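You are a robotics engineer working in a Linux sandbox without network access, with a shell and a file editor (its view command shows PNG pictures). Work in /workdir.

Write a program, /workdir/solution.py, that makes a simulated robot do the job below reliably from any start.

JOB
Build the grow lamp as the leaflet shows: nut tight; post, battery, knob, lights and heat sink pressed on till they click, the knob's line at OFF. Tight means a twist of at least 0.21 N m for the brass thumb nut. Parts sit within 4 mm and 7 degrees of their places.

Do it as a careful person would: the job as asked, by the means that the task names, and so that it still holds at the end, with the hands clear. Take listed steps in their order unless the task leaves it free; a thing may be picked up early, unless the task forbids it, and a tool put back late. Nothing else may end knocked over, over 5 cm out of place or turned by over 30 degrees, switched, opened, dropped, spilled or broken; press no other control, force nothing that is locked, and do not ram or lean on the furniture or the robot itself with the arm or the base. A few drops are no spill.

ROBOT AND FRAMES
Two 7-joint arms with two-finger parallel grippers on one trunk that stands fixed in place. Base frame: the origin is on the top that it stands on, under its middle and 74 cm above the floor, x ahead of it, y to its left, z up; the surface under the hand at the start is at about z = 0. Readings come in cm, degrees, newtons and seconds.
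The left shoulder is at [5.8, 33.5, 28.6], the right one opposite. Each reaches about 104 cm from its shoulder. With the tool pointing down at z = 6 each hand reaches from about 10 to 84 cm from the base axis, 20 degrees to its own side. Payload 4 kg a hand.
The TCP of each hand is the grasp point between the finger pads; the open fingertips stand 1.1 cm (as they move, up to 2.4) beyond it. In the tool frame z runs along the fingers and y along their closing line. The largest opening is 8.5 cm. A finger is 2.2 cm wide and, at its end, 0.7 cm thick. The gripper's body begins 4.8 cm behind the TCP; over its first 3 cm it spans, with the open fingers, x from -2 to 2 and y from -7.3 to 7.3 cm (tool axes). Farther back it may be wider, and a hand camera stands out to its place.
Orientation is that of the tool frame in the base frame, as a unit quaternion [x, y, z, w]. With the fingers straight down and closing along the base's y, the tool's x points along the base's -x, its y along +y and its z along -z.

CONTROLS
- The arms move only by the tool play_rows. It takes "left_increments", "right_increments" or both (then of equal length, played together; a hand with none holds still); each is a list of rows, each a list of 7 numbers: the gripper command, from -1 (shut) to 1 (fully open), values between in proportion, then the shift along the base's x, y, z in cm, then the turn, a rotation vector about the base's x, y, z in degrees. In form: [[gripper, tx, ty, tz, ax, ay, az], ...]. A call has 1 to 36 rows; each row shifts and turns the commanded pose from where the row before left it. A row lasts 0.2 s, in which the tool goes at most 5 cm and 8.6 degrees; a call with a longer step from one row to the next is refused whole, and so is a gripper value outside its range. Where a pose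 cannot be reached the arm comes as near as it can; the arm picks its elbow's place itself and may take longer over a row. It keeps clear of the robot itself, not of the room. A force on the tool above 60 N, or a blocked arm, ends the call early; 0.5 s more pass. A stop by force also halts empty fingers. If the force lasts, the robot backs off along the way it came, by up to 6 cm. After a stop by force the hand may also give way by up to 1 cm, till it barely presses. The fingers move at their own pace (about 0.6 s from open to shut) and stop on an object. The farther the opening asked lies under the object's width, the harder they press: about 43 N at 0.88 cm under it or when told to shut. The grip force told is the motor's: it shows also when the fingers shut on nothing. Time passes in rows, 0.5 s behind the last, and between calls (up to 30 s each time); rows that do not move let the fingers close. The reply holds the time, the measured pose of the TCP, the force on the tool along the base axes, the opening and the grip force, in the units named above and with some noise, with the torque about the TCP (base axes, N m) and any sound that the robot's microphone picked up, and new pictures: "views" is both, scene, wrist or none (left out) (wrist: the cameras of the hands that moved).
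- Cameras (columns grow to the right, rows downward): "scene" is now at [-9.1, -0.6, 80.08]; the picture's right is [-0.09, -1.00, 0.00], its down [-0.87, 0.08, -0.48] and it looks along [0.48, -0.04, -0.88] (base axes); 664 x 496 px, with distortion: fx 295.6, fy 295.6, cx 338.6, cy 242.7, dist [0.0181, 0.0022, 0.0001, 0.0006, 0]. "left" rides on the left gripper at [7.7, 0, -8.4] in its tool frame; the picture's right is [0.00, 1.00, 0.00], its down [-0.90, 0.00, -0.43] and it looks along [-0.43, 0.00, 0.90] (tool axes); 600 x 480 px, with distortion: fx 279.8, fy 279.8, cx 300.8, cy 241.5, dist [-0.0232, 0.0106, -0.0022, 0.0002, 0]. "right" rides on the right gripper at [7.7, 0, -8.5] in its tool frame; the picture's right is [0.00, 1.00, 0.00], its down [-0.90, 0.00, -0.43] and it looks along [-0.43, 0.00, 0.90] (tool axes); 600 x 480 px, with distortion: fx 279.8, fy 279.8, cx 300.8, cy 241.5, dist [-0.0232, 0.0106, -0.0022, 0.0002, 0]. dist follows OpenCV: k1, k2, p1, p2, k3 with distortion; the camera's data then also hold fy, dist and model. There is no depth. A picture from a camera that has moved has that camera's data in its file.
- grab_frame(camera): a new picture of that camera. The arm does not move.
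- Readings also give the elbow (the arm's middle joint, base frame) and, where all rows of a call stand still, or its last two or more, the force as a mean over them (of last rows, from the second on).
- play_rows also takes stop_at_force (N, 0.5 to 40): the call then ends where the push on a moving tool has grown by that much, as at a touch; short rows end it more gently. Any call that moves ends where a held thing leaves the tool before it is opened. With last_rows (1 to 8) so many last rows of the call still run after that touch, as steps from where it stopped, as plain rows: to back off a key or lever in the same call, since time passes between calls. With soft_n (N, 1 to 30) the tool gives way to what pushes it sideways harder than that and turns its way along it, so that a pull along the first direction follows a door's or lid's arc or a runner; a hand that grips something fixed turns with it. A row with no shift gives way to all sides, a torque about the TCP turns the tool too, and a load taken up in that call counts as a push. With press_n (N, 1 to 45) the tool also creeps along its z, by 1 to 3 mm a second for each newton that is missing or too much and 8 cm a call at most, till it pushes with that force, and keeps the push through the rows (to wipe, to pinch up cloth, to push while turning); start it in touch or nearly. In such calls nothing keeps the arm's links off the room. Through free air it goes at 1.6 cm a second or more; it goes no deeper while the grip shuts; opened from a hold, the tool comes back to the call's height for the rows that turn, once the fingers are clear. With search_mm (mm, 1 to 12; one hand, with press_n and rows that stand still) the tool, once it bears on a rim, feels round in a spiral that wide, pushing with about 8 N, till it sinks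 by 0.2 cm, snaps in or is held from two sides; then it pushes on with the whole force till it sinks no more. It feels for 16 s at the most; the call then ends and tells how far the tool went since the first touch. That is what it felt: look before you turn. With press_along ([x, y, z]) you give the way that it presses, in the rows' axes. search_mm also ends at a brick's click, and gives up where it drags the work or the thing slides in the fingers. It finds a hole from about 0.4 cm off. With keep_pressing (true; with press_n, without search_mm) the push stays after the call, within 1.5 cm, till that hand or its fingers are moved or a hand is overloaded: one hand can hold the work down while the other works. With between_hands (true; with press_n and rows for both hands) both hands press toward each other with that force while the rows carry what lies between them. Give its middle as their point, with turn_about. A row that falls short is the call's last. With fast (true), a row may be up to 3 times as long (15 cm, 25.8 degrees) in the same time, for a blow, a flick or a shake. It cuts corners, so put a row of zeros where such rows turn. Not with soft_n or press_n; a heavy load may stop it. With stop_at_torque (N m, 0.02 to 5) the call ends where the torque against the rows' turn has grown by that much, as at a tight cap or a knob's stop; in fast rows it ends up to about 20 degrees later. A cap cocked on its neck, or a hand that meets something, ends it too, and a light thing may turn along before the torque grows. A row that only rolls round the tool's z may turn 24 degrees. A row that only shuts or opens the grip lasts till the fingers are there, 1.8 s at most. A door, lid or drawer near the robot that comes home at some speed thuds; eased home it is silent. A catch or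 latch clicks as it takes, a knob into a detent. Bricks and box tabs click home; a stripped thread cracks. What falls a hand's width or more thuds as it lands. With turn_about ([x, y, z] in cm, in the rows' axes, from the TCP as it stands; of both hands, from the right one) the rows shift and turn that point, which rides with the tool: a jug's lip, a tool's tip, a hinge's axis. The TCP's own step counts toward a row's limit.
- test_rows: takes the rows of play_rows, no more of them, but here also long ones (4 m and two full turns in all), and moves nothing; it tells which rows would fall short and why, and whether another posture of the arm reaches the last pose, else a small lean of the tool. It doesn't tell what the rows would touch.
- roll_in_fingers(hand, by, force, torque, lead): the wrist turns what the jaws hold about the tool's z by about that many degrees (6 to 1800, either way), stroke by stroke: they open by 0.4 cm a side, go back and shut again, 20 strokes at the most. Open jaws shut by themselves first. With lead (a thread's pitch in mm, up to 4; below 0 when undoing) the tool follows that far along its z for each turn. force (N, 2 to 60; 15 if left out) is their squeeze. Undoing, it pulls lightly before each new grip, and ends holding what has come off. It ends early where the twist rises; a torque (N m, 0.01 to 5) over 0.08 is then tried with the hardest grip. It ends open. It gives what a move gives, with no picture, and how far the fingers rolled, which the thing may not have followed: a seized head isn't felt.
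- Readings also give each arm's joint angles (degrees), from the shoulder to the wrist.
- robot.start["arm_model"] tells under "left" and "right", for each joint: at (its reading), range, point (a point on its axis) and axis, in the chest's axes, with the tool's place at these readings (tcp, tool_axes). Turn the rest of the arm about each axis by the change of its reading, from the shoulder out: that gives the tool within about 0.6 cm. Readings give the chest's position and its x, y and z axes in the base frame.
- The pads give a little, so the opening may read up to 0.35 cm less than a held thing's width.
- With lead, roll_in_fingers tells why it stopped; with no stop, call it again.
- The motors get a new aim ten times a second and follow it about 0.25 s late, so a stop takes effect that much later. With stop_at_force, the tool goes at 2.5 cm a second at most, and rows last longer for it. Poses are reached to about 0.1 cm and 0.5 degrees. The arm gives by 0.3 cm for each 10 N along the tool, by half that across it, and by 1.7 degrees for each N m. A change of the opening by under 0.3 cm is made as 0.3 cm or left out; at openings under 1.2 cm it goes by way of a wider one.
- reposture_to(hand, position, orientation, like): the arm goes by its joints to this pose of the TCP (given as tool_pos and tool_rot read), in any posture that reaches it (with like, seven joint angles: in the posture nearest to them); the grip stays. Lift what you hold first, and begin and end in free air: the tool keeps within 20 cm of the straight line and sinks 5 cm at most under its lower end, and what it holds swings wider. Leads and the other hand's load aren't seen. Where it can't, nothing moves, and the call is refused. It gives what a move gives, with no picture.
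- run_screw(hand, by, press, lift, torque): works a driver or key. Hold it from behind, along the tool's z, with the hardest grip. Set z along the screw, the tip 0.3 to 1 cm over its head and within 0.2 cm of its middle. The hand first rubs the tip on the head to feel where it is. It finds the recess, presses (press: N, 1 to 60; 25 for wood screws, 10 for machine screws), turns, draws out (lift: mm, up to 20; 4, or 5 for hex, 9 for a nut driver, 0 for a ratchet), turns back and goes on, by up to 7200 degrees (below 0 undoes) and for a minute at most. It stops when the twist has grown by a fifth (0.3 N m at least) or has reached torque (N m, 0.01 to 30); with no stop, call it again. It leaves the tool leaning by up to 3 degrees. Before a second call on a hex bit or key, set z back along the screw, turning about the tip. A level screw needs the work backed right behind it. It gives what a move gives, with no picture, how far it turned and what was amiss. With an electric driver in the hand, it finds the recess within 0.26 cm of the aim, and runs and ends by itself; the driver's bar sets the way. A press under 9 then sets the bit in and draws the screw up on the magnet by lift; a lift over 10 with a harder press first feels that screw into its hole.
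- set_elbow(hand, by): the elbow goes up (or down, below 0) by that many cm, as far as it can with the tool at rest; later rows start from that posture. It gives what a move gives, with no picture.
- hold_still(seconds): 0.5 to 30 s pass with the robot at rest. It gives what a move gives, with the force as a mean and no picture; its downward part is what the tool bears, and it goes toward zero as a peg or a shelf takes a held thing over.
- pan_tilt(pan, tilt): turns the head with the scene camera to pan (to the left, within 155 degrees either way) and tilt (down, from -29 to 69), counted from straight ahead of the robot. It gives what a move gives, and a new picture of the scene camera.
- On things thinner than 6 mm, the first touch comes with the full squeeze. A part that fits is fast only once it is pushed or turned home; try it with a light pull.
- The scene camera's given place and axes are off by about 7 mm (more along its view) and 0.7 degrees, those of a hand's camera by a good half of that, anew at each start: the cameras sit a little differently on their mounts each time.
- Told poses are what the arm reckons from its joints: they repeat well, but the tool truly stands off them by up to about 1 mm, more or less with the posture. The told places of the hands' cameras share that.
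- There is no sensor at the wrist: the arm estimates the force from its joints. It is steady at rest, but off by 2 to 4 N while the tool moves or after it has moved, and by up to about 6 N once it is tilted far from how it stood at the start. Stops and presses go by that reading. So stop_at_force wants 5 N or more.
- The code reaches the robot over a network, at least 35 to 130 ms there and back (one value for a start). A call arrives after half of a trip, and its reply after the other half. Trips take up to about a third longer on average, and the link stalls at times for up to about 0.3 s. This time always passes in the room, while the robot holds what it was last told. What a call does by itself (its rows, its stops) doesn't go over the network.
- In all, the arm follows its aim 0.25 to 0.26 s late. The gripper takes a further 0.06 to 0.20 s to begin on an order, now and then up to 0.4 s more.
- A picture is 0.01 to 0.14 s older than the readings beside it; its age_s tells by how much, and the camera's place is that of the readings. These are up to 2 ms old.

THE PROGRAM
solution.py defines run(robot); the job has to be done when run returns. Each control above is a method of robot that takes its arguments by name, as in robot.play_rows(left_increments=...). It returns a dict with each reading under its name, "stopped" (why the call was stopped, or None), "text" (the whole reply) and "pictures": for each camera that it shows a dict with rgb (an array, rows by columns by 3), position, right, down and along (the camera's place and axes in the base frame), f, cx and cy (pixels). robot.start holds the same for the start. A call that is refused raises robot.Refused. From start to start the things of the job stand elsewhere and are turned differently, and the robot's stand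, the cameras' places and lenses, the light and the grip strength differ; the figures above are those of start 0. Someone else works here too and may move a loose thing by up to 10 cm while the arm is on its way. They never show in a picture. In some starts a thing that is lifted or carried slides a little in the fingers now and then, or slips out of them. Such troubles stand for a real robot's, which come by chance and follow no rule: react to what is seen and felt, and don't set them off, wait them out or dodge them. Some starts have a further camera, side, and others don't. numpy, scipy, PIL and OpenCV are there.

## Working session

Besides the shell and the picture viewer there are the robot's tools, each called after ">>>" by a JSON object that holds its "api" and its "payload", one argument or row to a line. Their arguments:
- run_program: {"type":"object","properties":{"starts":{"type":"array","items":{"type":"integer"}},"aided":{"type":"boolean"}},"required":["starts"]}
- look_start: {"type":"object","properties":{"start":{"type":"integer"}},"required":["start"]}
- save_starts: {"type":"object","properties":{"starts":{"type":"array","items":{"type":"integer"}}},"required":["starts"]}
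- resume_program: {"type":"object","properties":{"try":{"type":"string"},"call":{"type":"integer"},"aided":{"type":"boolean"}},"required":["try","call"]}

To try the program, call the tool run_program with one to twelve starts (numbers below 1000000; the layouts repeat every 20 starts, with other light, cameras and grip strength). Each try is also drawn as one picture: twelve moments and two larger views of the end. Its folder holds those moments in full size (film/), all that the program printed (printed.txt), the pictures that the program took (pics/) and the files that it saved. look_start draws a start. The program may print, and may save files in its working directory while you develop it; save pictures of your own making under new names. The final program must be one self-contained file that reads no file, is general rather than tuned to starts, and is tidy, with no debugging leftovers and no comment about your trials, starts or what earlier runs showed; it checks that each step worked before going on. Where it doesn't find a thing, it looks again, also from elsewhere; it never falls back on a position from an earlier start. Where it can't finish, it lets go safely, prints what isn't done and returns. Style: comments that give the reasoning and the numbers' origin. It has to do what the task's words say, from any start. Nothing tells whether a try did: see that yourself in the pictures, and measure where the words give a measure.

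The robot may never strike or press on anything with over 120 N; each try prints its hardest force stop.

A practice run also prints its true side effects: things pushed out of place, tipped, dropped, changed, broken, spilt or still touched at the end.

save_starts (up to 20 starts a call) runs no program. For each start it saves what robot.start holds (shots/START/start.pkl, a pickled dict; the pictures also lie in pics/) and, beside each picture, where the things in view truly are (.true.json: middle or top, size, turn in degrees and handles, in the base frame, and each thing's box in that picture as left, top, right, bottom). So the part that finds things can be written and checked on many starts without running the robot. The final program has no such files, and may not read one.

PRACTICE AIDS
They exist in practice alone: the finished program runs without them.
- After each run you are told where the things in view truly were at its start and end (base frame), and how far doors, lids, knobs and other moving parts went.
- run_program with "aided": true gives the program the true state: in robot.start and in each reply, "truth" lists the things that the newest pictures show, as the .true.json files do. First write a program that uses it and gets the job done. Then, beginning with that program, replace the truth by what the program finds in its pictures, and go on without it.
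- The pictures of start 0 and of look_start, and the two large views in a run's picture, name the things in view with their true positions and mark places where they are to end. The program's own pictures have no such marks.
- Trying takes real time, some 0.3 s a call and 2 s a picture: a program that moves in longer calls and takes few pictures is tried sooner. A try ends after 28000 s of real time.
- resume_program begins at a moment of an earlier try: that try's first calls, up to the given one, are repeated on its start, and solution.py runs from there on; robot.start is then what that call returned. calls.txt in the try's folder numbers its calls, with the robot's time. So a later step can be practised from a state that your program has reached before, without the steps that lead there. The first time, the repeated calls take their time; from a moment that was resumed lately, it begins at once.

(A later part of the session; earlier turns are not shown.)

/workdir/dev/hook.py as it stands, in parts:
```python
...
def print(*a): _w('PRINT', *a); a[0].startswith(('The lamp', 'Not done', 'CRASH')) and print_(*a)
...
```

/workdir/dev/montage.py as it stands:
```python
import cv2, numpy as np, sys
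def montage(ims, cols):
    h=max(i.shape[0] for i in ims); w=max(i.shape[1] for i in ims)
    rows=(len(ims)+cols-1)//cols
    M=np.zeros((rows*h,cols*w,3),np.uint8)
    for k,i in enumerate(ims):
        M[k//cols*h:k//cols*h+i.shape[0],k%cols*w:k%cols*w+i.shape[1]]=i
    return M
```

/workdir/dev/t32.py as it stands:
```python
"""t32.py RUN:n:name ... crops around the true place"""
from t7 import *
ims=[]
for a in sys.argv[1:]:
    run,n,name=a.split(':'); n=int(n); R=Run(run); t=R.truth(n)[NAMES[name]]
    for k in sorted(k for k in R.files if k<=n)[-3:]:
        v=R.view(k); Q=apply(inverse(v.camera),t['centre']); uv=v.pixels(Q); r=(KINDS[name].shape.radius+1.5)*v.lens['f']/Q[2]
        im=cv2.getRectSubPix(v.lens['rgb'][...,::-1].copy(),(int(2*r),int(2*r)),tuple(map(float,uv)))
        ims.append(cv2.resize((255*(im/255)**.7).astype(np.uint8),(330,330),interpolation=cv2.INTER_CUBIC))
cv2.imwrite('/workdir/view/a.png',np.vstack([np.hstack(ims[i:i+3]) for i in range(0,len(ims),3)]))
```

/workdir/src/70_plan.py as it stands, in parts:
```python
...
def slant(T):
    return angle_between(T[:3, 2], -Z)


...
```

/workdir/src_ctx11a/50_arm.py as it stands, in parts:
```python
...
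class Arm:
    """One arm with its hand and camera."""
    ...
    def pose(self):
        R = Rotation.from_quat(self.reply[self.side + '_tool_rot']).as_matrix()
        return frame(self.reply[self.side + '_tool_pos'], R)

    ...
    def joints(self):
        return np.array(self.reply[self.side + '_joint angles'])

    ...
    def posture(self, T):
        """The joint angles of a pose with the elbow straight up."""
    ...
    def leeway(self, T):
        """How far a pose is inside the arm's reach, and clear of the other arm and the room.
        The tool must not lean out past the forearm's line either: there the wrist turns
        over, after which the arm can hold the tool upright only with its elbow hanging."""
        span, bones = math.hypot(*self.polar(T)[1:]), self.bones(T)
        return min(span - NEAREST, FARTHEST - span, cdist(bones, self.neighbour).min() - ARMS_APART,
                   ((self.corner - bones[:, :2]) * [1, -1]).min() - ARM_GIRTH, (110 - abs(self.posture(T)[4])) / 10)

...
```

>>> {"api": "run_program", "payload": {
  "starts": [80,81,82,83,85,86,87,88,89,90],
  "aided": true
}}

```text
start 80: the program ran to its end; ended at 1145 s after 374 calls; force stops 0; side effects: none; picture: runs/042_start80/film.png
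truly, at the start (base frame, cm): lamp foot middle [28.2, -2.5, 2.3], turned -117.0 degrees; clay saucer middle [37.0, 31.5, 1.4], turned -90.0 degrees; white lamp head middle [37.5, -30.9, 1.4], turned -90.0 degrees; black spacer middle [22.0, 33.0, 0.8], turned -90.0 degrees; green battery middle [22.0, 20.0, 1.8], turned -90.0 degrees; timer knob middle [28.2, 32.5, 1.3], turned -90.0 degrees; square lamp post middle [32.0, 21.5, 8.7], turned -90.0 degrees; brass thumb nut middle [22.0, 27.0, 1.1], turned -90.0 degrees; white plug-in light middle [18.6, -36.9, 1.5], turned -101.0 degrees; black heat sink middle [27.5, -28.8, 1.6], turned -83.0 degrees; grow lamp leaflet middle [55.5, -2.0, 13.3], turned -90.0 degrees; yellow lamp tray middle [30.0, 27.0, 1.7], turned -90.0 degrees; grey lamp tray middle [30.0, -31.0, 0.7], turned -90.0 degrees
truly, at the end (base frame, cm): lamp foot middle [28.2, -2.4, 2.3], turned -118.0 degrees; clay saucer middle [29.3, -4.7, 2.2], turned 79.0 degrees; white lamp head middle [30.8, -2.6, 14.5], turned -118.0 degrees; green battery middle [28.0, 6.2, 2.6], turned -118.0 degrees; timer knob middle [20.6, -8.0, 2.1], turned -118.0 degrees; square lamp post middle [34.4, 4.0, 9.5], turned -118.0 degrees; red plug-in light middle [21.5, -24.5, 1.5], turned -90.0 degrees; blue plug-in light middle [21.5, -31.0, 1.5], turned -90.0 degrees; white plug-in light middle [18.6, -36.9, 1.5], turned -101.0 degrees; black heat sink middle [27.5, -28.8, 1.6], turned -83.0 degrees; tube plug middle [49.3, -62.0, 0.7], turned 90.0 degrees; tube plug middle [49.3, -63.9, 0.7], turned 90.0 degrees; tube plug middle [49.3, -65.8, 0.7], turned 90.0 degrees; blue towel middle [21.9, 52.0, 2.0], its own corners [[20.0, 52.3, 0.1], [13.5, 47.8, 1.2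], [30.0, 46.6, 1.5], [36.3, 48.4, 0.1]], 21% lying open; tube plug middle [49.3, -67.7, 0.7], turned 90.0 degrees; tube plug middle [49.3, -69.6, 0.7], turned 90.0 degrees
Not done: spacer, nut, red light, blue light, white light, heat sink

start 81: the program ran to its end; ended at 1449 s after 502 calls; force stops 0; side effects: none; picture: runs/042_start81/film.png
truly, at the start (base frame, cm): lamp foot middle [29.8, 0.0, 2.3], turned -174.0 degrees; clay saucer middle [37.0, 31.5, 1.4], turned -90.0 degrees; white lamp head middle [37.5, -30.9, 1.4], turned -90.0 degrees; black spacer middle [22.0, 33.0, 0.8], turned -90.0 degrees; green battery middle [22.0, 20.0, 1.8], turned -90.0 degrees; timer knob middle [28.2, 32.5, 1.3], turned -90.0 degrees; square lamp post middle [32.0, 21.5, 8.7], turned -90.0 degrees; brass thumb nut middle [22.0, 27.0, 1.1], turned -90.0 degrees; red plug-in light middle [23.2, -20.3, 1.5], turned -125.0 degrees; blue plug-in light middle [21.5, -31.0, 1.5], turned -90.0 degrees; white plug-in light middle [19.6, -40.7, 1.5], turned -160.0 degrees; black heat sink middle [28.5, -32.7, 1.6], turned 90.0 degrees; grow lamp leaflet middle [55.5, -2.0, 13.3], turned -90.0 degrees; yellow lamp tray middle [30.0, 27.0, 1.7], turned -90.0 degrees; grey lamp tray middle [30.0, -31.0, 0.7], turned -90.0 degrees; blue towel middle [21.9, 52.0, 2.0], its own corners [[20.0, 52.3, 0.1], [13.5, 47.8, 1.2], [30.0, 46.6, 1.5], [36.3, 48.4, 0.1]], 21% lying open
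truly, at the end (base frame, cm): lamp foot middle [21.4, 5.1, 2.3], turned -173.0 degrees; clay saucer middle [20.2, 2.9, 2.2], turned 108.0 degrees; white lamp head middle [22.8, 2.7, 14.7], turned -173.0 degrees; black spacer middle [30.3, 3.6, 16.1], turned -159.0 degrees; green battery middle [28.4, 10.1, 2.6], turned -174.0 degrees; timer knob middle [12.5, 8.2, 2.1], turned -173.0 degrees; square lamp post middle [30.2, 3.6, 9.5], turned -83.0 degrees; brass thumb nut middle [30.2, 3.6, 17.2], turned -131.0 degrees; black heat sink middle [20.3, 2.4, 16.3], turned -173.0 degrees; tube plug middle [49.3, -62.0, 0.7], turned 90.0 degrees; tube plug middle [49.3, -63.9, 0.7], turned 90.0 degrees; tube plug middle [49.3, -65.8, 0.7], turned 90.0 degrees; blue towel middle [21.9, 52.0, 2.0], its own corners [[20.0, 52.3, 0.1], [13.5, 47.8, 1.2], [30.0, 46.6, 1.5], [36.3, 48.4, 0.1]], 21% lying open; tube plug middle [49.3, -67.7, 0.7], turned 90.0 degrees; tube plug middle [49.3, -69.6, 0.7], turned 90.0 degrees; drip tube middle [21.5, -62.0, 0.2]
The lamp is built.

start 82: the program ran to its end; ended at 1589 s after 543 calls; force stops 0; side effects: none; picture: runs/042_start82/film.png
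truly, at the start (base frame, cm): lamp foot middle [30.8, -11.0, 2.3], turned 170.0 degrees; clay saucer middle [42.0, 26.5, 1.4], turned -90.0 degrees; white lamp head middle [42.5, -35.9, 1.4], turned -90.0 degrees; black spacer middle [27.0, 28.0, 0.8], turned -90.0 degrees; green battery middle [27.0, 15.0, 1.8], turned -90.0 degrees; timer knob middle [33.2, 27.5, 1.3], turned -90.0 degrees; square lamp post middle [37.0, 16.5, 8.7], turned -90.0 degrees; brass thumb nut middle [27.0, 22.0, 1.1], turned -90.0 degrees; red plug-in light middle [26.5, -29.5, 1.5], turned -90.0 degrees; blue plug-in light middle [28.9, -34.3, 1.5], turned 172.0 degrees; white plug-in light middle [32.6, -46.1, 1.5], turned -102.0 degrees; black heat sink middle [34.2, -36.0, 1.6], turned -90.0 degrees; grow lamp leaflet middle [61.0, -8.0, 13.3], turned -91.0 degrees; yellow lamp tray middle [35.0, 22.0, 1.7], turned -90.0 degrees; grey lamp tray middle [35.0, -36.0, 0.7], turned -90.0 degrees
truly, at the end (base frame, cm): lamp foot middle [30.8, -11.0, 2.3], turned 169.0 degrees; clay saucer middle [28.9, -12.8, 2.2], turned -72.0 degrees; white lamp head middle [31.4, -13.7, 14.7], turned 169.0 degrees; green battery middle [38.9, -8.3, 2.6], turned 170.0 degrees; timer knob middle [23.2, -5.4, 2.1], turned 169.0 degrees; brass thumb nut middle [38.7, -15.0, 17.2], turned 165.0 degrees; red plug-in light middle [32.6, -13.9, 15.2], turned -87.0 degrees; blue plug-in light middle [28.9, -13.2, 15.2], turned 161.0 degrees; white plug-in light middle [25.2, -12.5, 15.2], turned -172.0 degrees; black heat sink middle [28.9, -13.2, 16.3], turned -11.0 degrees; blue towel middle [26.9, 47.0, 2.0], its own corners [[25.0, 47.3, 0.1], [18.5, 42.8, 1.2], [35.0, 41.6, 1.5], [41.3, 43.4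, 0.1]], 21% lying open; drip tube middle [26.5, -67.0, 0.2]; drip tube middle [26.5, -68.9, 0.2]; drip tube middle [26.5, -70.8, 0.2]; tube plug middle [54.3, -67.0, 0.7], turned 90.0 degrees; tube plug middle [54.3, -68.9, 0.7], turned 90.0 degrees
The lamp is built.

start 83: the program ran to its end; ended at 1118 s after 378 calls; force stops 0; side effects: none; picture: runs/042_start83/film.png
truly, at the start (base frame, cm): lamp foot middle [28.3, -4.9, 2.3], turned 166.0 degrees; clay saucer middle [37.0, 31.5, 1.4], turned -90.0 degrees; white lamp head middle [37.5, -30.9, 1.4], turned -90.0 degrees; green battery middle [22.0, 20.0, 1.8], turned -90.0 degrees; timer knob middle [28.2, 32.5, 1.3], turned -90.0 degrees; square lamp post middle [32.0, 21.5, 8.7], turned -90.0 degrees; brass thumb nut middle [22.0, 27.0, 1.1], turned -90.0 degrees; red plug-in light middle [23.6, -20.5, 1.5], turned 33.0 degrees; blue plug-in light middle [21.5, -31.0, 1.5], turned -90.0 degrees; white plug-in light middle [21.9, -42.3, 1.5], turned 86.0 degrees; black heat sink middle [29.2, -31.0, 1.6], turned -90.0 degrees; grow lamp leaflet middle [55.5, -2.0, 13.3], turned -90.0 degrees; yellow lamp tray middle [30.0, 27.0, 1.7], turned -90.0 degrees; grey lamp tray middle [30.0, -31.0, 0.7], turned -90.0 degrees
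truly, at the end (base frame, cm): lamp foot middle [28.3, -4.9, 2.3], turned 166.0 degrees; clay saucer middle [26.4, -6.5, 2.2], turned -89.0 degrees; white lamp head middle [28.8, -7.6, 14.7], turned 167.0 degrees; green battery middle [36.6, -2.5, 2.6], turned 166.0 degrees; timer knob middle [21.0, 1.2, 2.1], turned 167.0 degrees; square lamp post middle [36.0, -9.3, 9.5], turned -103.0 degrees; brass thumb nut middle [36.0, -9.3, 17.2], turned -102.0 degrees; black heat sink middle [26.3, -7.0, 16.3], turned -14.0 degrees; tube plug middle [49.3, -62.0, 0.7], turned 90.0 degrees; tube plug middle [49.3, -63.9, 0.7], turned 90.0 degrees; tube plug middle [49.3, -65.8, 0.7], turned 90.0 degrees; blue towel middle [21.9, 52.0, 2.0], its own corners [[20.0, 52.3, 0.1], [13.4, 47.8, 1.2], [30.0, 46.6, 1.5], [36.3, 48.4, 0.1]], 21% lying open; tube plug middle [49.3, -67.7, 0.7], turned 90.0 degrees; tube plug middle [49.3, -69.6, 0.7], turned 90.0 degrees; drip tube middle [21.5, -62.0, 0.2]; tube plug middle [49.3, -71.5, 0.7], turned 90.0 degrees
The lamp is built.

start 85: the program ran to its end; ended at 1139 s after 386 calls; force stops 0; side effects: none; picture: runs/042_start85/film.png
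truly, at the start (base frame, cm): lamp foot middle [30.3, 3.2, 2.3], turned -79.0 degrees; clay saucer middle [41.2, 37.0, 1.4], turned -91.0 degrees; white lamp head middle [42.5, -25.9, 1.4], turned -90.0 degrees; black spacer middle [26.2, 38.7, 0.8], turned -91.0 degrees; green battery middle [26.1, 25.7, 1.8], turned -91.0 degrees; timer knob middle [32.4, 38.1, 1.3], turned -91.0 degrees; square lamp post middle [36.1, 27.1, 8.7], turned -91.0 degrees; brass thumb nut middle [26.1, 32.7, 1.1], turned -91.0 degrees; red plug-in light middle [28.2, -15.2, 1.5], turned -155.0 degrees; blue plug-in light middle [26.5, -26.0, 1.5], turned -90.0 degrees; white plug-in light middle [32.6, -36.8, 1.5], turned 115.0 degrees; black heat sink middle [34.2, -26.0, 1.6], turned -90.0 degrees; grow lamp leaflet middle [60.5, 3.0, 13.3], turned -90.0 degrees; yellow lamp tray middle [34.1, 32.6, 1.7], turned -91.0 degrees; grey lamp tray middle [35.0, -26.0, 0.7], turned -90.0 degrees; blue towel middle [26.9, 57.0, 2.0], its own corners [[25.0, 57.3, 0.1], [18.4, 52.8, 1.2], [35.0, 51.6, 1.5], [41.3, 53.4, 0.1]], 21% lying open
truly, at the end (base frame, cm): lamp foot middle [30.3, 3.2, 2.3], turned -79.0 degrees; clay saucer middle [32.6, 2.1, 2.2], turned -25.0 degrees; white lamp head middle [32.5, 4.7, 14.7], turned -79.0 degrees; black spacer middle [31.2, 12.1, 16.1], turned -67.0 degrees; green battery middle [24.7, 9.7, 2.6], turned -79.0 degrees; timer knob middle [27.9, -6.0, 2.1], turned -79.0 degrees; square lamp post middle [31.1, 12.0, 9.5], turned 11.0 degrees; brass thumb nut middle [31.1, 12.0, 17.2], turned 42.0 degrees; red plug-in light middle [32.3, 5.9, 15.2], turned -127.0 degrees; blue plug-in light middle [33.0, 2.2, 15.2], turned 153.0 degrees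; white plug-in light middle [33.7, -1.5, 15.2], turned -144.0 degrees; black heat sink middle [33.0, 2.2, 16.3], turned -79.0 degrees; blue towel middle [26.9, 57.0, 2.0], its own corners [[25.0, 57.3, 0.1], [18.4, 52.8, 1.2], [35.0, 51.6, 1.5], [41.3, 53.4, 0.1]], 21% lying open; drip tube middle [26.5, -57.0, 0.2]; drip tube middle [26.5, -58.9, 0.2]; drip tube middle [26.5, -60.8, 0.2]
The lamp is built.

start 86: the program ran to its end; ended at 1079 s after 362 calls; force stops 0; side effects: none; picture: runs/042_start86/film.png
truly, at the start (base frame, cm): lamp foot middle [30.2, -8.3, 2.3], turned -4.0 degrees; clay saucer middle [35.5, 32.1, 1.4], turned -87.0 degrees; white lamp head middle [37.5, -30.9, 1.4], turned -90.0 degrees; black spacer middle [20.4, 32.9, 0.8], turned -87.0 degrees; green battery middle [21.0, 20.0, 1.8], turned -87.0 degrees; timer knob middle [26.6, 32.7, 1.3], turned -87.0 degrees; square lamp post middle [30.9, 21.9, 8.7], turned -87.0 degrees; brass thumb nut middle [20.7, 26.9, 1.1], turned -87.0 degrees; red plug-in light middle [21.5, -24.5, 1.5], turned -90.0 degrees; blue plug-in light middle [19.2, -38.5, 1.5], turned -85.0 degrees; white plug-in light middle [24.6, -46.5, 1.1], turned 131.0 degrees; black heat sink middle [29.2, -31.0, 1.6], turned -90.0 degrees; grow lamp leaflet middle [56.3, -3.2, 13.3], turned -91.0 degrees; grey lamp tray middle [30.0, -31.0, 0.7], turned -90.0 degrees; yellow lamp tray middle [28.7, 27.3, 1.7], turned -87.0 degrees
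truly, at the end (base frame, cm): lamp foot middle [30.2, -8.3, 2.3], turned -4.0 degrees; clay saucer middle [31.8, -6.5, 2.2], turned -136.0 degrees; white lamp head middle [29.3, -5.8, 14.7], turned -4.0 degrees; black spacer middle [21.8, -5.2, 16.1], turned -47.0 degrees; green battery middle [22.4, -12.0, 2.6], turned -4.0 degrees; timer knob middle [38.4, -13.1, 2.1], turned -4.0 degrees; square lamp post middle [21.9, -5.3, 9.5], turned 176.0 degrees; brass thumb nut middle [21.9, -5.3, 17.2], turned -87.0 degrees; black heat sink middle [31.8, -6.0, 16.3], turned -4.0 degrees; tube plug middle [49.3, -62.0, 0.7], turned 90.0 degrees; tube plug middle [49.3, -63.9, 0.7], turned 90.0 degrees; tube plug middle [49.3, -65.8, 0.7], turned 90.0 degrees; blue towel middle [21.9, 52.0, 2.0], its own corners [[20.0, 52.3, 0.1], [13.5, 47.8, 1.2], [30.0, 46.6, 1.5], [36.3, 48.4, 0.1]], 21% lying open; tube plug middle [49.3, -67.7, 0.7], turned 90.0 degrees; tube plug middle [49.3, -69.6, 0.7], turned 90.0 degrees; drip tube middle [21.5, -62.0, 0.2]
The lamp is built.

start 87: the program ran to its end; ended at 736 s after 275 calls; force stops 0; side effects: none; picture: runs/042_start87/film.png
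truly, at the start (base frame, cm): lamp foot middle [26.4, -3.1, 2.3], turned -134.0 degrees; clay saucer middle [35.1, 31.0, 1.4], turned -84.0 degrees; white lamp head middle [37.5, -30.9, 1.4], turned -90.0 degrees; black spacer middle [20.0, 31.0, 0.8], turned -84.0 degrees; green battery middle [21.3, 18.1, 1.8], turned -84.0 degrees; timer knob middle [26.3, 31.1, 1.3], turned -84.0 degrees; square lamp post middle [31.1, 20.5, 8.7], turned -84.0 degrees; brass thumb nut middle [20.6, 25.0, 1.1], turned -84.0 degrees; red plug-in light middle [23.4, -21.5, 1.5], turned -156.0 degrees; blue plug-in light middle [21.5, -31.0, 1.5], turned -90.0 degrees; white plug-in light middle [18.0, -37.4, 1.5], turned -55.0 degrees; black heat sink middle [29.2, -31.0, 1.6], turned -90.0 degrees; grow lamp leaflet middle [56.3, -0.7, 13.3], turned -92.0 degrees; yellow lamp tray middle [28.6, 25.8, 1.7], turned -84.0 degrees; grey lamp tray middle [30.0, -31.0, 0.7], turned -90.0 degrees; blue towel middle [21.9, 52.0, 2.0], its own corners [[20.0, 52.3, 0.1], [13.5, 47.8, 1.2], [30.0, 46.6, 1.5], [36.3, 48.4, 0.1]], 21% lying open
truly, at the end (base frame, cm): lamp foot middle [26.4, -3.1, 2.3], turned -134.0 degrees; clay saucer middle [26.8, -5.5, 2.2], turned -177.0 degrees; white lamp head middle [29.0, -4.1, 14.4], turned -134.0 degrees; black spacer middle [34.1, 1.4, 16.2], turned -144.0 degrees; green battery middle [28.6, 5.2, 2.6], turned -134.0 degrees; timer knob middle [17.5, -6.4, 2.1], turned -137.0 degrees; square lamp post middle [34.1, 1.3, 9.5], turned -44.0 degrees; brass thumb nut middle [37.2, -9.6, 0.7], turned -151.0 degrees; red plug-in light middle [23.4, -21.5, 1.5], turned -156.0 degrees; blue plug-in light middle [21.5, -31.0, 1.5], turned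 -90.0 degrees; white plug-in light middle [18.0, -37.4, 1.5], turned -55.0 degrees; black heat sink middle [29.2, -31.0, 1.6], turned -90.0 degrees; tube plug middle [49.3, -62.0, 0.7], turned 90.0 degrees; tube plug middle [49.3, -63.9, 0.7], turned 90.0 degrees; tube plug middle [49.3, -65.8, 0.7], turned 90.0 degrees; blue towel middle [21.9, 52.0, 2.0], its own corners [[20.0, 52.3, 0.1], [13.5, 47.8, 1.2], [30.0, 46.6, 1.5], [36.3, 48.4, 0.1]], 21% lying open
Not done: nut, red light, blue light, white light, heat sink

start 88: the program ran to its end; ended at 1266 s after 433 calls; force stops 0; side effects: none; picture: runs/042_start88/film.png
truly, at the start (base frame, cm): lamp foot middle [37.8, 1.2, 2.3], turned -108.0 degrees; clay saucer middle [41.0, 37.9, 1.4], turned -89.0 degrees; white lamp head middle [42.5, -25.9, 1.4], turned -90.0 degrees; black spacer middle [26.0, 39.2, 0.8], turned -89.0 degrees; green battery middle [26.1, 26.2, 1.8], turned -89.0 degrees; timer knob middle [32.2, 38.8, 1.3], turned -89.0 degrees; square lamp post middle [36.1, 27.8, 8.7], turned -89.0 degrees; brass thumb nut middle [26.0, 33.2, 1.1], turned -89.0 degrees; red plug-in light middle [30.2, -16.4, 1.5], turned -28.0 degrees; blue plug-in light middle [26.5, -26.0, 1.5], turned -90.0 degrees; white plug-in light middle [31.5, -35.9, 1.5], turned 106.0 degrees; black heat sink middle [34.2, -26.0, 1.6], turned -90.0 degrees; grow lamp leaflet middle [61.0, 2.2, 13.3], turned -90.0 degrees; yellow lamp tray middle [34.0, 33.3, 1.7], turned -89.0 degrees; grey lamp tray middle [35.0, -26.0, 0.7], turned -90.0 degrees; blue towel middle [26.9, 57.0, 2.0], its own corners [[25.0, 57.3, 0.1], [18.5, 52.8, 1.2], [35.0, 51.6, 1.5], [41.3, 53.4, 0.1]], 21%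 lying open
truly, at the end (base frame, cm): lamp foot middle [29.8, 3.6, 2.3], turned -111.0 degrees; clay saucer middle [31.2, 1.4, 2.2], turned 116.0 degrees; white lamp head middle [32.6, 3.6, 14.7], turned -111.0 degrees; black spacer middle [35.3, 10.6, 16.1], turned -22.0 degrees; green battery middle [28.6, 12.1, 2.6], turned -111.0 degrees; timer knob middle [22.8, -2.8, 2.1], turned -112.0 degrees; square lamp post middle [35.2, 10.6, 9.5], turned 69.0 degrees; brass thumb nut middle [35.2, 10.6, 17.2], turned -67.0 degrees; black heat sink middle [31.7, 1.2, 16.3], turned -111.0 degrees; blue towel middle [26.9, 57.0, 2.0], its own corners [[25.0, 57.3, 0.1], [18.5, 52.8, 1.2], [35.0, 51.6, 1.5], [41.3, 53.4, 0.1]], 21% lying open; drip tube middle [26.5, -57.0, 0.2]; drip tube middle [26.5, -58.9, 0.2]; drip tube middle [26.5, -60.8, 0.2]; drip tube middle [26.5, -62.7, 0.2]; drip tube middle [26.5, -64.6, 0.2]; drip tube middle [26.5, -66.5, 0.2]
The lamp is built.

start 89: the program ran to its end; ended at 1351 s after 494 calls; force stops 0; side effects: none; picture: runs/042_start89/film.png
truly, at the start (base frame, cm): lamp foot middle [27.7, -2.5, 2.3], turned -122.0 degrees; clay saucer middle [35.9, 30.6, 1.4], turned -90.0 degrees; white lamp head middle [37.5, -30.9, 1.4], turned -90.0 degrees; black spacer middle [20.9, 32.1, 0.8], turned -90.0 degrees; green battery middle [21.0, 19.1, 1.8], turned -90.0 degrees; timer knob middle [27.1, 31.6, 1.3], turned -90.0 degrees; square lamp post middle [31.0, 20.6, 8.7], turned -90.0 degrees; brass thumb nut middle [20.9, 26.1, 1.1], turned -90.0 degrees; red plug-in light middle [21.5, -24.5, 1.5], turned -90.0 degrees; blue plug-in light middle [21.5, -31.0, 1.5], turned -90.0 degrees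; white plug-in light middle [23.3, -42.2, 1.5], turned 106.0 degrees; black heat sink middle [29.2, -31.0, 1.6], turned -90.0 degrees; grow lamp leaflet middle [55.5, -2.0, 13.3], turned -90.0 degrees; yellow lamp tray middle [28.9, 26.1, 1.7], turned -90.0 degrees; grey lamp tray middle [30.0, -31.0, 0.7], turned -90.0 degrees
truly, at the end (base frame, cm): lamp foot middle [27.8, -2.5, 2.3], turned -122.0 degrees; clay saucer middle [28.7, -4.9, 2.2], turned -168.0 degrees; white lamp head middle [30.5, -2.9, 14.7], turned -122.0 degrees; green battery middle [28.2, 6.1, 2.6], turned -122.0 degrees; timer knob middle [19.7, -7.5, 2.1], turned -123.0 degrees; square lamp post middle [34.4, 3.3, 9.5], turned -32.0 degrees; brass thumb nut middle [34.4, 3.3, 17.2], turned 0.0 degrees; black heat sink middle [29.1, -5.1, 16.3], turned 57.0 degrees; tube plug middle [49.3, -62.0, 0.7], turned 90.0 degrees; tube plug middle [49.3, -63.9, 0.7], turned 90.0 degrees; tube plug middle [49.3, -65.8, 0.7], turned 90.0 degrees; blue towel middle [21.9, 52.0, 2.0], its own corners [[20.0, 52.3, 0.1], [13.4, 47.8, 1.2], [30.0, 46.6, 1.5], [36.3, 48.4, 0.1]], 21% lying open; tube plug middle [49.3, -67.7, 0.7], turned 90.0 degrees; tube plug middle [49.3, -69.6, 0.7], turned 90.0 degrees; drip tube middle [21.5, -62.0, 0.2]; tube plug middle [49.3, -71.5, 0.7], turned 90.0 degrees
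The lamp is built.

start 90: the program ran to its end; ended at 1096 s after 375 calls; force stops 0; side effects: none; picture: runs/042_start90/film.png
truly, at the start (base frame, cm): lamp foot middle [33.8, -12.4, 2.3], turned -27.0 degrees; clay saucer middle [42.0, 21.5, 1.4], turned -90.0 degrees; white lamp head middle [42.2, -42.8, 1.4], turned -90.0 degrees; black spacer middle [27.0, 23.0, 0.8], turned -90.0 degrees; green battery middle [27.0, 10.0, 1.8], turned -90.0 degrees; timer knob middle [33.2, 22.5, 1.3], turned -90.0 degrees; square lamp post middle [37.0, 11.5, 8.7], turned -90.0 degrees; brass thumb nut middle [27.0, 17.0, 1.1], turned -90.0 degrees; red plug-in light middle [27.9, -39.8, 1.5], turned 31.0 degrees; blue plug-in light middle [28.3, -45.7, 1.5], turned -65.0 degrees; white plug-in light middle [25.3, -53.6, 1.5], turned -107.0 degrees; black heat sink middle [33.9, -42.8, 1.6], turned -90.0 degrees; grow lamp leaflet middle [60.5, -12.0, 13.3], turned -90.0 degrees; grey lamp tray middle [34.7, -42.8, 0.7], turned -90.0 degrees; yellow lamp tray middle [35.0, 17.0, 1.7], turned -90.0 degrees
truly, at the end (base frame, cm): lamp foot middle [33.9, -12.4, 2.3], turned -27.0 degrees; clay saucer middle [36.1, -11.2, 2.2], turned -37.0 degrees; white lamp head middle [34.0, -9.7, 14.7], turned -27.0 degrees; black spacer middle [27.5, -6.2, 16.1], turned -177.0 degrees; green battery middle [25.3, -12.7, 2.6], turned -27.0 degrees; timer knob middle [39.6, -19.9, 2.1], turned -28.0 degrees; square lamp post middle [27.4, -6.3, 9.5], turned 63.0 degrees; brass thumb nut middle [27.4, -6.3, 17.2], turned 93.0 degrees; black heat sink middle [36.3, -10.8, 16.3], turned -27.0 degrees; grey lamp tray middle [34.7, -42.8, 0.7],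 turned -90.0 degrees; blue towel middle [26.9, 42.0, 2.0], its own corners [[25.0, 42.3, 0.1], [18.5, 37.8, 1.2], [35.0, 36.6, 1.5], [41.3, 38.4, 0.1]], 21% lying open; drip tube middle [26.5, -72.0, 0.2]; drip tube middle [26.5, -73.9, 0.2]; tube plug middle [54.3, -72.0, 0.7], turned 90.0 degrees; drip tube middle [26.5, -75.8, 0.2]; tube plug middle [54.3, -73.9, 0.7], turned 90.0 degrees
The lamp is built.
```

```bash
cd /workdir; n=$(grep -n "DONE head" runs/042_start80/log.txt | head -1 | cut -d: -f1); tail -n +$n runs/042_start80/log.txt | sed -E 's/ +/ /g' | cut -c1-175 | head -50; echo; n=$(grep -n "DONE spacer" runs/042_start87/log.txt | head -1 | cut -d: -f1); tail -n +$n runs/042_start87/log.txt | sed -E 's/ +/ /g' | cut -c1-175 | head -60
```

```text
[297 855] DONE head T[30.8, -2.6, 14.5] y-118 t2 cpu 218 mb 419
[297 855] == PLAN spacer right direct cost 3.3 slant 0 open 4.0
[301 876] follow spacer 1 ok [22.07 33.1 0.79] y0.6 t0.0 s0.86 T[22.0, 33.0, 0.8] y-90 t0
[303 879] follow spacer 1 ok [22.04 33.1 0.79] y0.5 t0.0 s0.86 T[22.0, 33.0, 0.8] y-90 t0
[303 879] follow spacer 2 ok [22.05 33.1 0.8 ] y0.5 t0.0 s0.85 T[22.0, 33.0, 0.8] y-90 t0
[306 882] held [22.04 33.09 1.73] y0.5 t0.5 s0.79 tool [-0.07 -0.03 2.51] T[22.0, 33.0, 1.8] y-90 t0
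[308 888] play r {} heard: thud [37.15, 4.37, 22.04] F [-2.2, 0.7, 0.5] w 4.17
[309 889] INJECTED again spacer [37.2 4.35 22.03]
[309 889] !! SETBACK in route it slipped out of the fingers
[309 889] PRINT spacer: it slipped out of the fingers
[316 904] search spacer 3 [45.06 16.56 0.96] y-92.1 t90.2 s0.37 | [29.07 9.51 2.32] y152.6 t90.0 s0.30 T[33.6, 13.3, 1.1] y-180 t90
[322 930] search spacer 3 [45.58 16.6 1.14] y88.6 t90.3 s0.27 | [45.53 17.16 1.09] y-91.2 t89.9 s0.25 T[33.6, 13.3, 1.1] y-180 t90
[328 953] search spacer 3 [26.63 8.25 2.28] y63.1 t90.0 s0.28 | [26.56 8.28 2.19] y-119.0 t90.0 s0.28 T[33.6, 13.3, 1.1] y-180 t90
[357 1034] search spacer 14 [ 21.66 -36.94 0.88] y0.4 t0.0 s0.56 | [ 44.09 -35.26 1.07] y90.7 t90.0 s0.32 T[33.6, 13.3, 1.1] y-180 t90
[359 1063] search spacer 1 [ 21.82 -37.04 0.86] y180.0 t1.2 s0.59 | [ 21.81 -37.18 1.43] y145.9 t138.8 s0.41 T[33.6, 13.3, 1.1] y-180 t90(old)
[367 1090] search spacer 3 [ 44.11 -32.72 1.04] y-95.4 t90.0 s0.39 | [ 44.11 -32.56 1.06] y82.9 t90.0 s0.38 T[33.6, 13.3, 1.1] y-180 t90(old)
[373 1112] search spacer 3 [ 44.15 -39.05 1.1 ] y89.4 t90.1 s0.43 | [ 44.15 -37.87 1.15] y89.5 t90.1 s0.43 T[33.6, 13.3, 1.1] y-180 t90(old)
[373 1112] == NOGRIP spacer
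[373 1112] !! SETBACK in plan_shift no finger reaches it
[373 1112] PRINT spacer: no finger reaches it
[373 1112] == NOGRIP spacer
[373 1112] !! SETBACK in plan_shift no finger reaches it
[373 1112] PRINT spacer: no finger reaches it
[373 1112] PRINT Stopped: the spacer could not be put on.
[374 1145] PRINT Not done: spacer, nut, red light, blue light, white light, heat sink

[202 535] DONE spacer T[34.1, 1.4, 16.2] y-144 t2 cpu 118 mb 414
[202 535] == PLAN nut right direct cost 0.9 slant 0 open 4.8
[204 540] follow nut 1 ok [20.68 25.04 1.1 ] y0.4 t0.0 s0.90 T[20.6, 25.0, 1.1] y-84 t0
[206 544] follow nut 1 ok [20.71 25.02 1.1 ] y0.4 t0.0 s0.82 T[20.6, 25.0, 1.1] y-84 t0
[206 544] follow nut 2 ok [20.69 25.03 1.08] y0.3 t0.0 s0.86 T[20.6, 25.0, 1.1] y-84 t0
[209 547] held [20.71 25.09 2.1 ] y0.3 t0.1 s0.83 tool [ 0.06 -0.01 2.15] T[20.7, 25.1, 2.1] y-84 t0
[212 553] INJECTED again nut [37.25 12.5 13.38]
[212 553] !! SETBACK in route it slipped out of the fingers
[212 553] PRINT nut: it slipped out of the fingers
[219 567] search nut 3 [35.45 17.11 1.03] y0.4 t180.0 s0.71 | [35.47 17.1 0.86] y0.2 t0.0 s0.66 T[35.5, 17.1, 1.1] y54 t180
[225 592] search nut 3 [35.48 17.11 1.12] y-2.6 t179.9 s0.75 | [35.48 17.11 0.78] y-0.5 t0.1 s0.71 T[35.5, 17.1, 1.1] y54 t180
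[225 592] == PLAN nut right DETOUR cost 1.6 slant 0 open 4.8
[227 618] follow nut 1 ok [35.45 17.12 1.1 ] y-2.6 t180.0 s0.92 T[35.5, 17.1, 1.1] y54 t180
[229 621] follow nut 1 ok [35.46 17.13 1.09] y-2.5 t180.0 s0.89 T[35.5, 17.1, 1.1] y54 t180
[229 621] follow nut 2 ok [35.46 17.12 1.08] y-2.4 t179.9 s0.91 T[35.5, 17.1, 1.1] y54 t180
[232 625] held [35.48 17.09 2.08] y-2.4 t179.9 s0.68 tool [-0.08 -0.01 1.89] T[35.5, 17.1, 2.1] y54 t180
[234 628] held [41.03 8.03 2.74] y-64.8 t179.9 s0.81 tool [-0.07 -0.03 1.9 ] T[41.0, 8.0, 2.7] y-9 t180
[236 632] play r {'press_n': 6.0} [41.1, 8.05, 2.63] F [0.4, -0.1, 5.2] w 2.92
[237 634] play r {'press_n': 6.0} [41.1, 8.05, 2.63] F [0.4, -0.1, 5.1] w 2.92
[239 637] again nut T[41.0, 8.0, 0.7] y-9 t180(old) cpu 153 mb 414
[239 637] == PLAN nut left DETOUR cost 8.0 slant 45 open 4.8
[242 653] follow nut 1 ok [40.87 8.08 0.71] y-64.5 t180.0 s0.89 T[41.0, 8.0, 0.7] y-9 t180(old)
[244 656] follow nut 1 ok [40.89 8.18 0.75] y-64.3 t180.0 s0.82 T[41.0, 8.0, 0.7] y-9 t180(old)
[244 656] follow nut 2 ok [40.87 8.18 0.75] y-64.0 t180.0 s0.88 T[41.0, 8.0, 0.7] y-9 t180(old)
[247 660] held [40.82 8.18 1.77] y-64.0 t179.8 s0.89 tool [0.42 0.01 2.13] T[41.0, 8.0, 1.7] y-8 t180
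[249 667] held [ 37.92 -10.03 3.55] y-30.0 t90.0 s0.77 tool [0.42 0.05 2.13] T[38.0, -9.9, 3.6] y-30 t90
[251 671] play l {'press_n': 7.2} [37.06, -11.56, 2.65] F [0.0, 0.4, 6.9] w 2.92
[252 673] play l {'press_n': 7.2} [37.07, -11.57, 2.65] F [0.0, 0.5, 7.1] w 2.92
[254 676] again nut T[37.8, -9.8, 1.5] y-30 t90 cpu 158 mb 414
[254 676] == PLAN nut left DETOUR cost 3.7 slant 30 open 4.8
[256 681] follow nut 1 ok [37.77 -9.76 1.51] y-29.6 t90.0 s0.71 T[37.8, -9.8, 1.5] y-30 t90
[258 684] follow nut 1 ok [37.77 -9.75 1.54] y-29.2 t90.0 s0.79 T[37.8, -9.8, 1.5] y-30 t90
[258 684] follow nut 2 ok [37.79 -9.72 1.55] y-29.3 t89.9 s0.76 T[37.8, -9.8, 1.5] y-30 t90
[262 689] held [37.81 -9.71 2.49] y-29.4 t89.9 s0.78 tool [-0.18 0.01 1.77] T[37.8, -9.8, 2.4] y-30 t90
[263 696] play l {} left hand out of reach, approached as far as the arm can: row 24 (row 24: joint 7 at its end (1 is at the shoulder); short by 0.3 cm and 4.0 degrees) [38.3
[263 696] MOVE ENDED [38.37 -9.37 4.66] [38.33 -9.23 10.79] [ 9.7 106.8 -130.9 94.3 -85.8 -103.2 175.5]
[265 699] PRINT nut: it found no way there; nothing moved
[265 699] !! SETBACK in put_away there is no place to leave it
[265 699] PRINT nut: there is no place to leave it
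[265 699] !! SETBACK in put_away there is no place to leave it
[265 699] PRINT nut: there is no place to leave it
[265 699] PRINT Stopped: the nut could not be put on.
[265 699] !! SETBACK in put_away there is no place to leave it
[270 721] play l {} left hand out of reach, approached as far as the arm can: row 30 (row 30: joint 6, 7 at its end (1 is at the shoulder); short by 0.9 cm and 0.0 degrees) [3
[270 721] MOVE ENDED [38. 57. 27.] [39.28 54.52 25.68] [ -71.4 72.9 -121.6 96.3 -114.8 -117.4 175.6]
[273 734] repo l {} [41.74, 49.61, 27.04] F [3.3, -0.7, -0.9] w 4.54
[274 736] PRINT Not done: nut, red light, blue light, white light, heat sink
```

```bash
cd /workdir/dev; python - <<'EOF'
from lib import *
L=pickle.load(open('/workdir/runs/042_start87/log.pkl','rb'))
class Rb: pass
rb=Rb(); rb.start=L[0][2]; a=Arm(rb,'left')
for n in range(240,268):
    m,k,r=L[n]; a.reply=r
    print(n,m[:4],len(k.get('left_increments',[])),a.pose[:3,3],'sl %.0f'%slant(a.pose),a.joints.round(0),a.posture(a.pose).round(0),np.round(r['left_elbow']),'lee %.1f'%a.leeway(a.pose))
EOF
python t32.py 042_start80:316:spacer 042_start80:328:spacer
```

```text
240 play 0 [37.93 57.03 27.08] sl 0 [-62.  18. -33.  96.  10.  70.  57.] [-37.  15.   0.  97.  -0.  69.  67.] [11. 44. 69.] lee 11.0
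241 play 26 [40.26 11.93  5.49] sl 45 [-41.  67. -61. 133. -63.  -9. -30.] [ -1.  44.   0. 134. -97.  45.  -3.] [34. 59. 46.] lee 1.3
242 play 1 [40.25 11.94  5.51] sl 45 [-41.  67. -61. 133. -63.  -9. -30.] [ -1.  44.   0. 134. -98.  45.  -2.] [34. 59. 46.] lee 1.2
243 play 6 [40.68  9.23  2.56] sl 45 [-38.  77. -64. 131. -56. -20. -34.] [   4.   50.    0.  133. -107.   45.    3.] [38. 59. 39.] lee 0.3
244 play 1 [40.67  9.25  2.57] sl 45 [-38.  77. -64. 131. -56. -20. -34.] [   4.   49.    0.  133. -106.   45.    3.] [38. 59. 39.] lee 0.4
245 play 1 [40.68  9.25  2.58] sl 45 [-38.  77. -64. 131. -56. -20. -34.] [   4.   49.    0.  133. -106.   45.    3.] [38. 59. 39.] lee 0.4
246 play 2 [40.66  9.25  3.62] sl 45 [-38.  74. -64. 132. -58. -18. -34.] [   4.   48.    0.  133. -105.   45.    1.] [37. 58. 40.] lee 0.5
247 play 1 [40.67  9.26  3.6 ] sl 45 [-38.  74. -64. 131. -58. -18. -34.] [   4.   48.    0.  133. -105.   45.    1.] [37. 59. 40.] lee 0.5
248 play 21 [ 37.07 -11.58   4.76] sl 45 [  59.   76.  -40.   49. -116. -106.   27.] [  72.   70.    0.   51.   32.   93. -141.] [28. -2. 39.] lee 5.3
249 play 1 [ 37.09 -11.58   4.77] sl 45 [  59.   76.  -40.   49. -116. -106.   27.] [  72.   70.    0.   50.   32.   93. -141.] [28. -2. 39.] lee 5.3
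250 play 3 [ 37.02 -11.53   2.98] sl 45 [  59.   78.  -40.   49. -116. -105.   26.] [  72.   72.    0.   50.   31.   91. -142.] [28. -2. 38.] lee 5.3
251 play 7 [ 37.06 -11.56   2.65] sl 45 [  60.   78.  -40.   49. -116. -105.   26.] [  73.   72.    0.   50.   32.   91. -142.] [28. -2. 38.] lee 5.2
252 play 7 [ 37.07 -11.57   2.65] sl 45 [  60.   78.  -40.   49. -116. -105.   26.] [  73.   72.    0.   50.   32.   91. -142.] [28. -2. 38.] lee 5.2
253 play 1 [ 37.07 -11.56   2.64] sl 45 [  59.   78.  -40.   49. -116. -105.   26.] [  72.   72.    0.   50.   32.   91. -142.] [27. -2. 38.] lee 5.2
254 play 4 [ 35.65 -13.97   5.67] sl 45 [  63.   78.  -40.   42. -116. -110.   30.] [  74.   73.    0.   43.   31.   98. -139.] [25. -3. 38.] lee 3.5
255 play 17 [39.41 -7.38  6.43] sl 30 [  -3.   72.  -73.   96. -129.  -48.   45.] [ 33.  45.   0.  97. -45.  45. -58.] [46. 36. 42.] lee 6.5
256 play 1 [39.43 -7.37  6.46] sl 30 [  -3.   72.  -73.   96. -129.  -48.   45.] [ 33.  45.   0.  97. -45.  45. -58.] [46. 36. 42.] lee 6.5
257 play 5 [38.24 -8.85  2.95] sl 30 [  -0.   74.  -69.   96. -126.  -43.   42.] [ 35.  49.   0.  98. -50.  41. -55.] [46. 34. 41.] lee 6.0
258 play 1 [38.27 -8.83  3.  ] sl 30 [  -0.   74.  -69.   97. -126.  -43.   42.] [ 35.  49.   0.  98. -50.  41. -55.] [46. 34. 41.] lee 6.0
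259 play 1 [38.36 -8.85  3.  ] sl 30 [  -0.   74.  -69.   96. -126.  -43.   42.] [ 35.  49.   0.  98. -50.  41. -55.] [46. 34. 41.] lee 6.0
260 play 1 [38.35 -8.87  3.  ] sl 30 [  -0.   73.  -69.   97. -126.  -42.   42.] [ 35.  49.   0.  98. -50.  41. -54.] [46. 34. 41.] lee 6.0
261 play 2 [38.37 -8.86  3.98] sl 30 [  -0.   73.  -70.   97. -126.  -43.   42.] [ 35.  48.   0.  98. -49.  41. -56.] [46. 34. 42.] lee 6.1
262 play 1 [38.35 -8.87  3.95] sl 30 [  -0.   73.  -70.   97. -126.  -43.   42.] [ 35.  48.   0.  98. -49.  41. -56.] [46. 34. 42.] lee 6.1
263 play 31 [38.33 -9.23 10.79] sl 30 [  10.  107. -131.   94.  -86. -103.  176.] [ 36.  41.   0.  95. -41.  48.  87.] [46. 28. 17.] lee 6.9
264 play 3 [38.34 -9.24  8.45] sl 30 [   6.  105. -122.   95.  -88.  -95.  156.] [ 36.  43.   0.  96. -43.  46.  69.] [47. 30. 18.] lee 6.7
265 play 5 [38.39 -9.3  27.04] sl 30 [   9.   84. -128.   82. -105. -101.  154.] [ 36.  29.   0.  83. -32.  69.  49.] [48. 28. 34.] lee 7.8
266 play 36 [38.38 -9.22  8.97] sl 30 [   4.  102. -119.   94.  -92.  -92.  157.] [ 36.  43.   0.  96. -43.  47.  69.] [47. 31. 20.] lee 6.7
267 play 12 [38.38 -9.27  3.05] sl 30 [   3.  108. -115.   96.  -86.  -89.  159.] [ 36.  49.   0.  97. -48.  42.  76.] [46. 32. 16.] lee 6.2
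```

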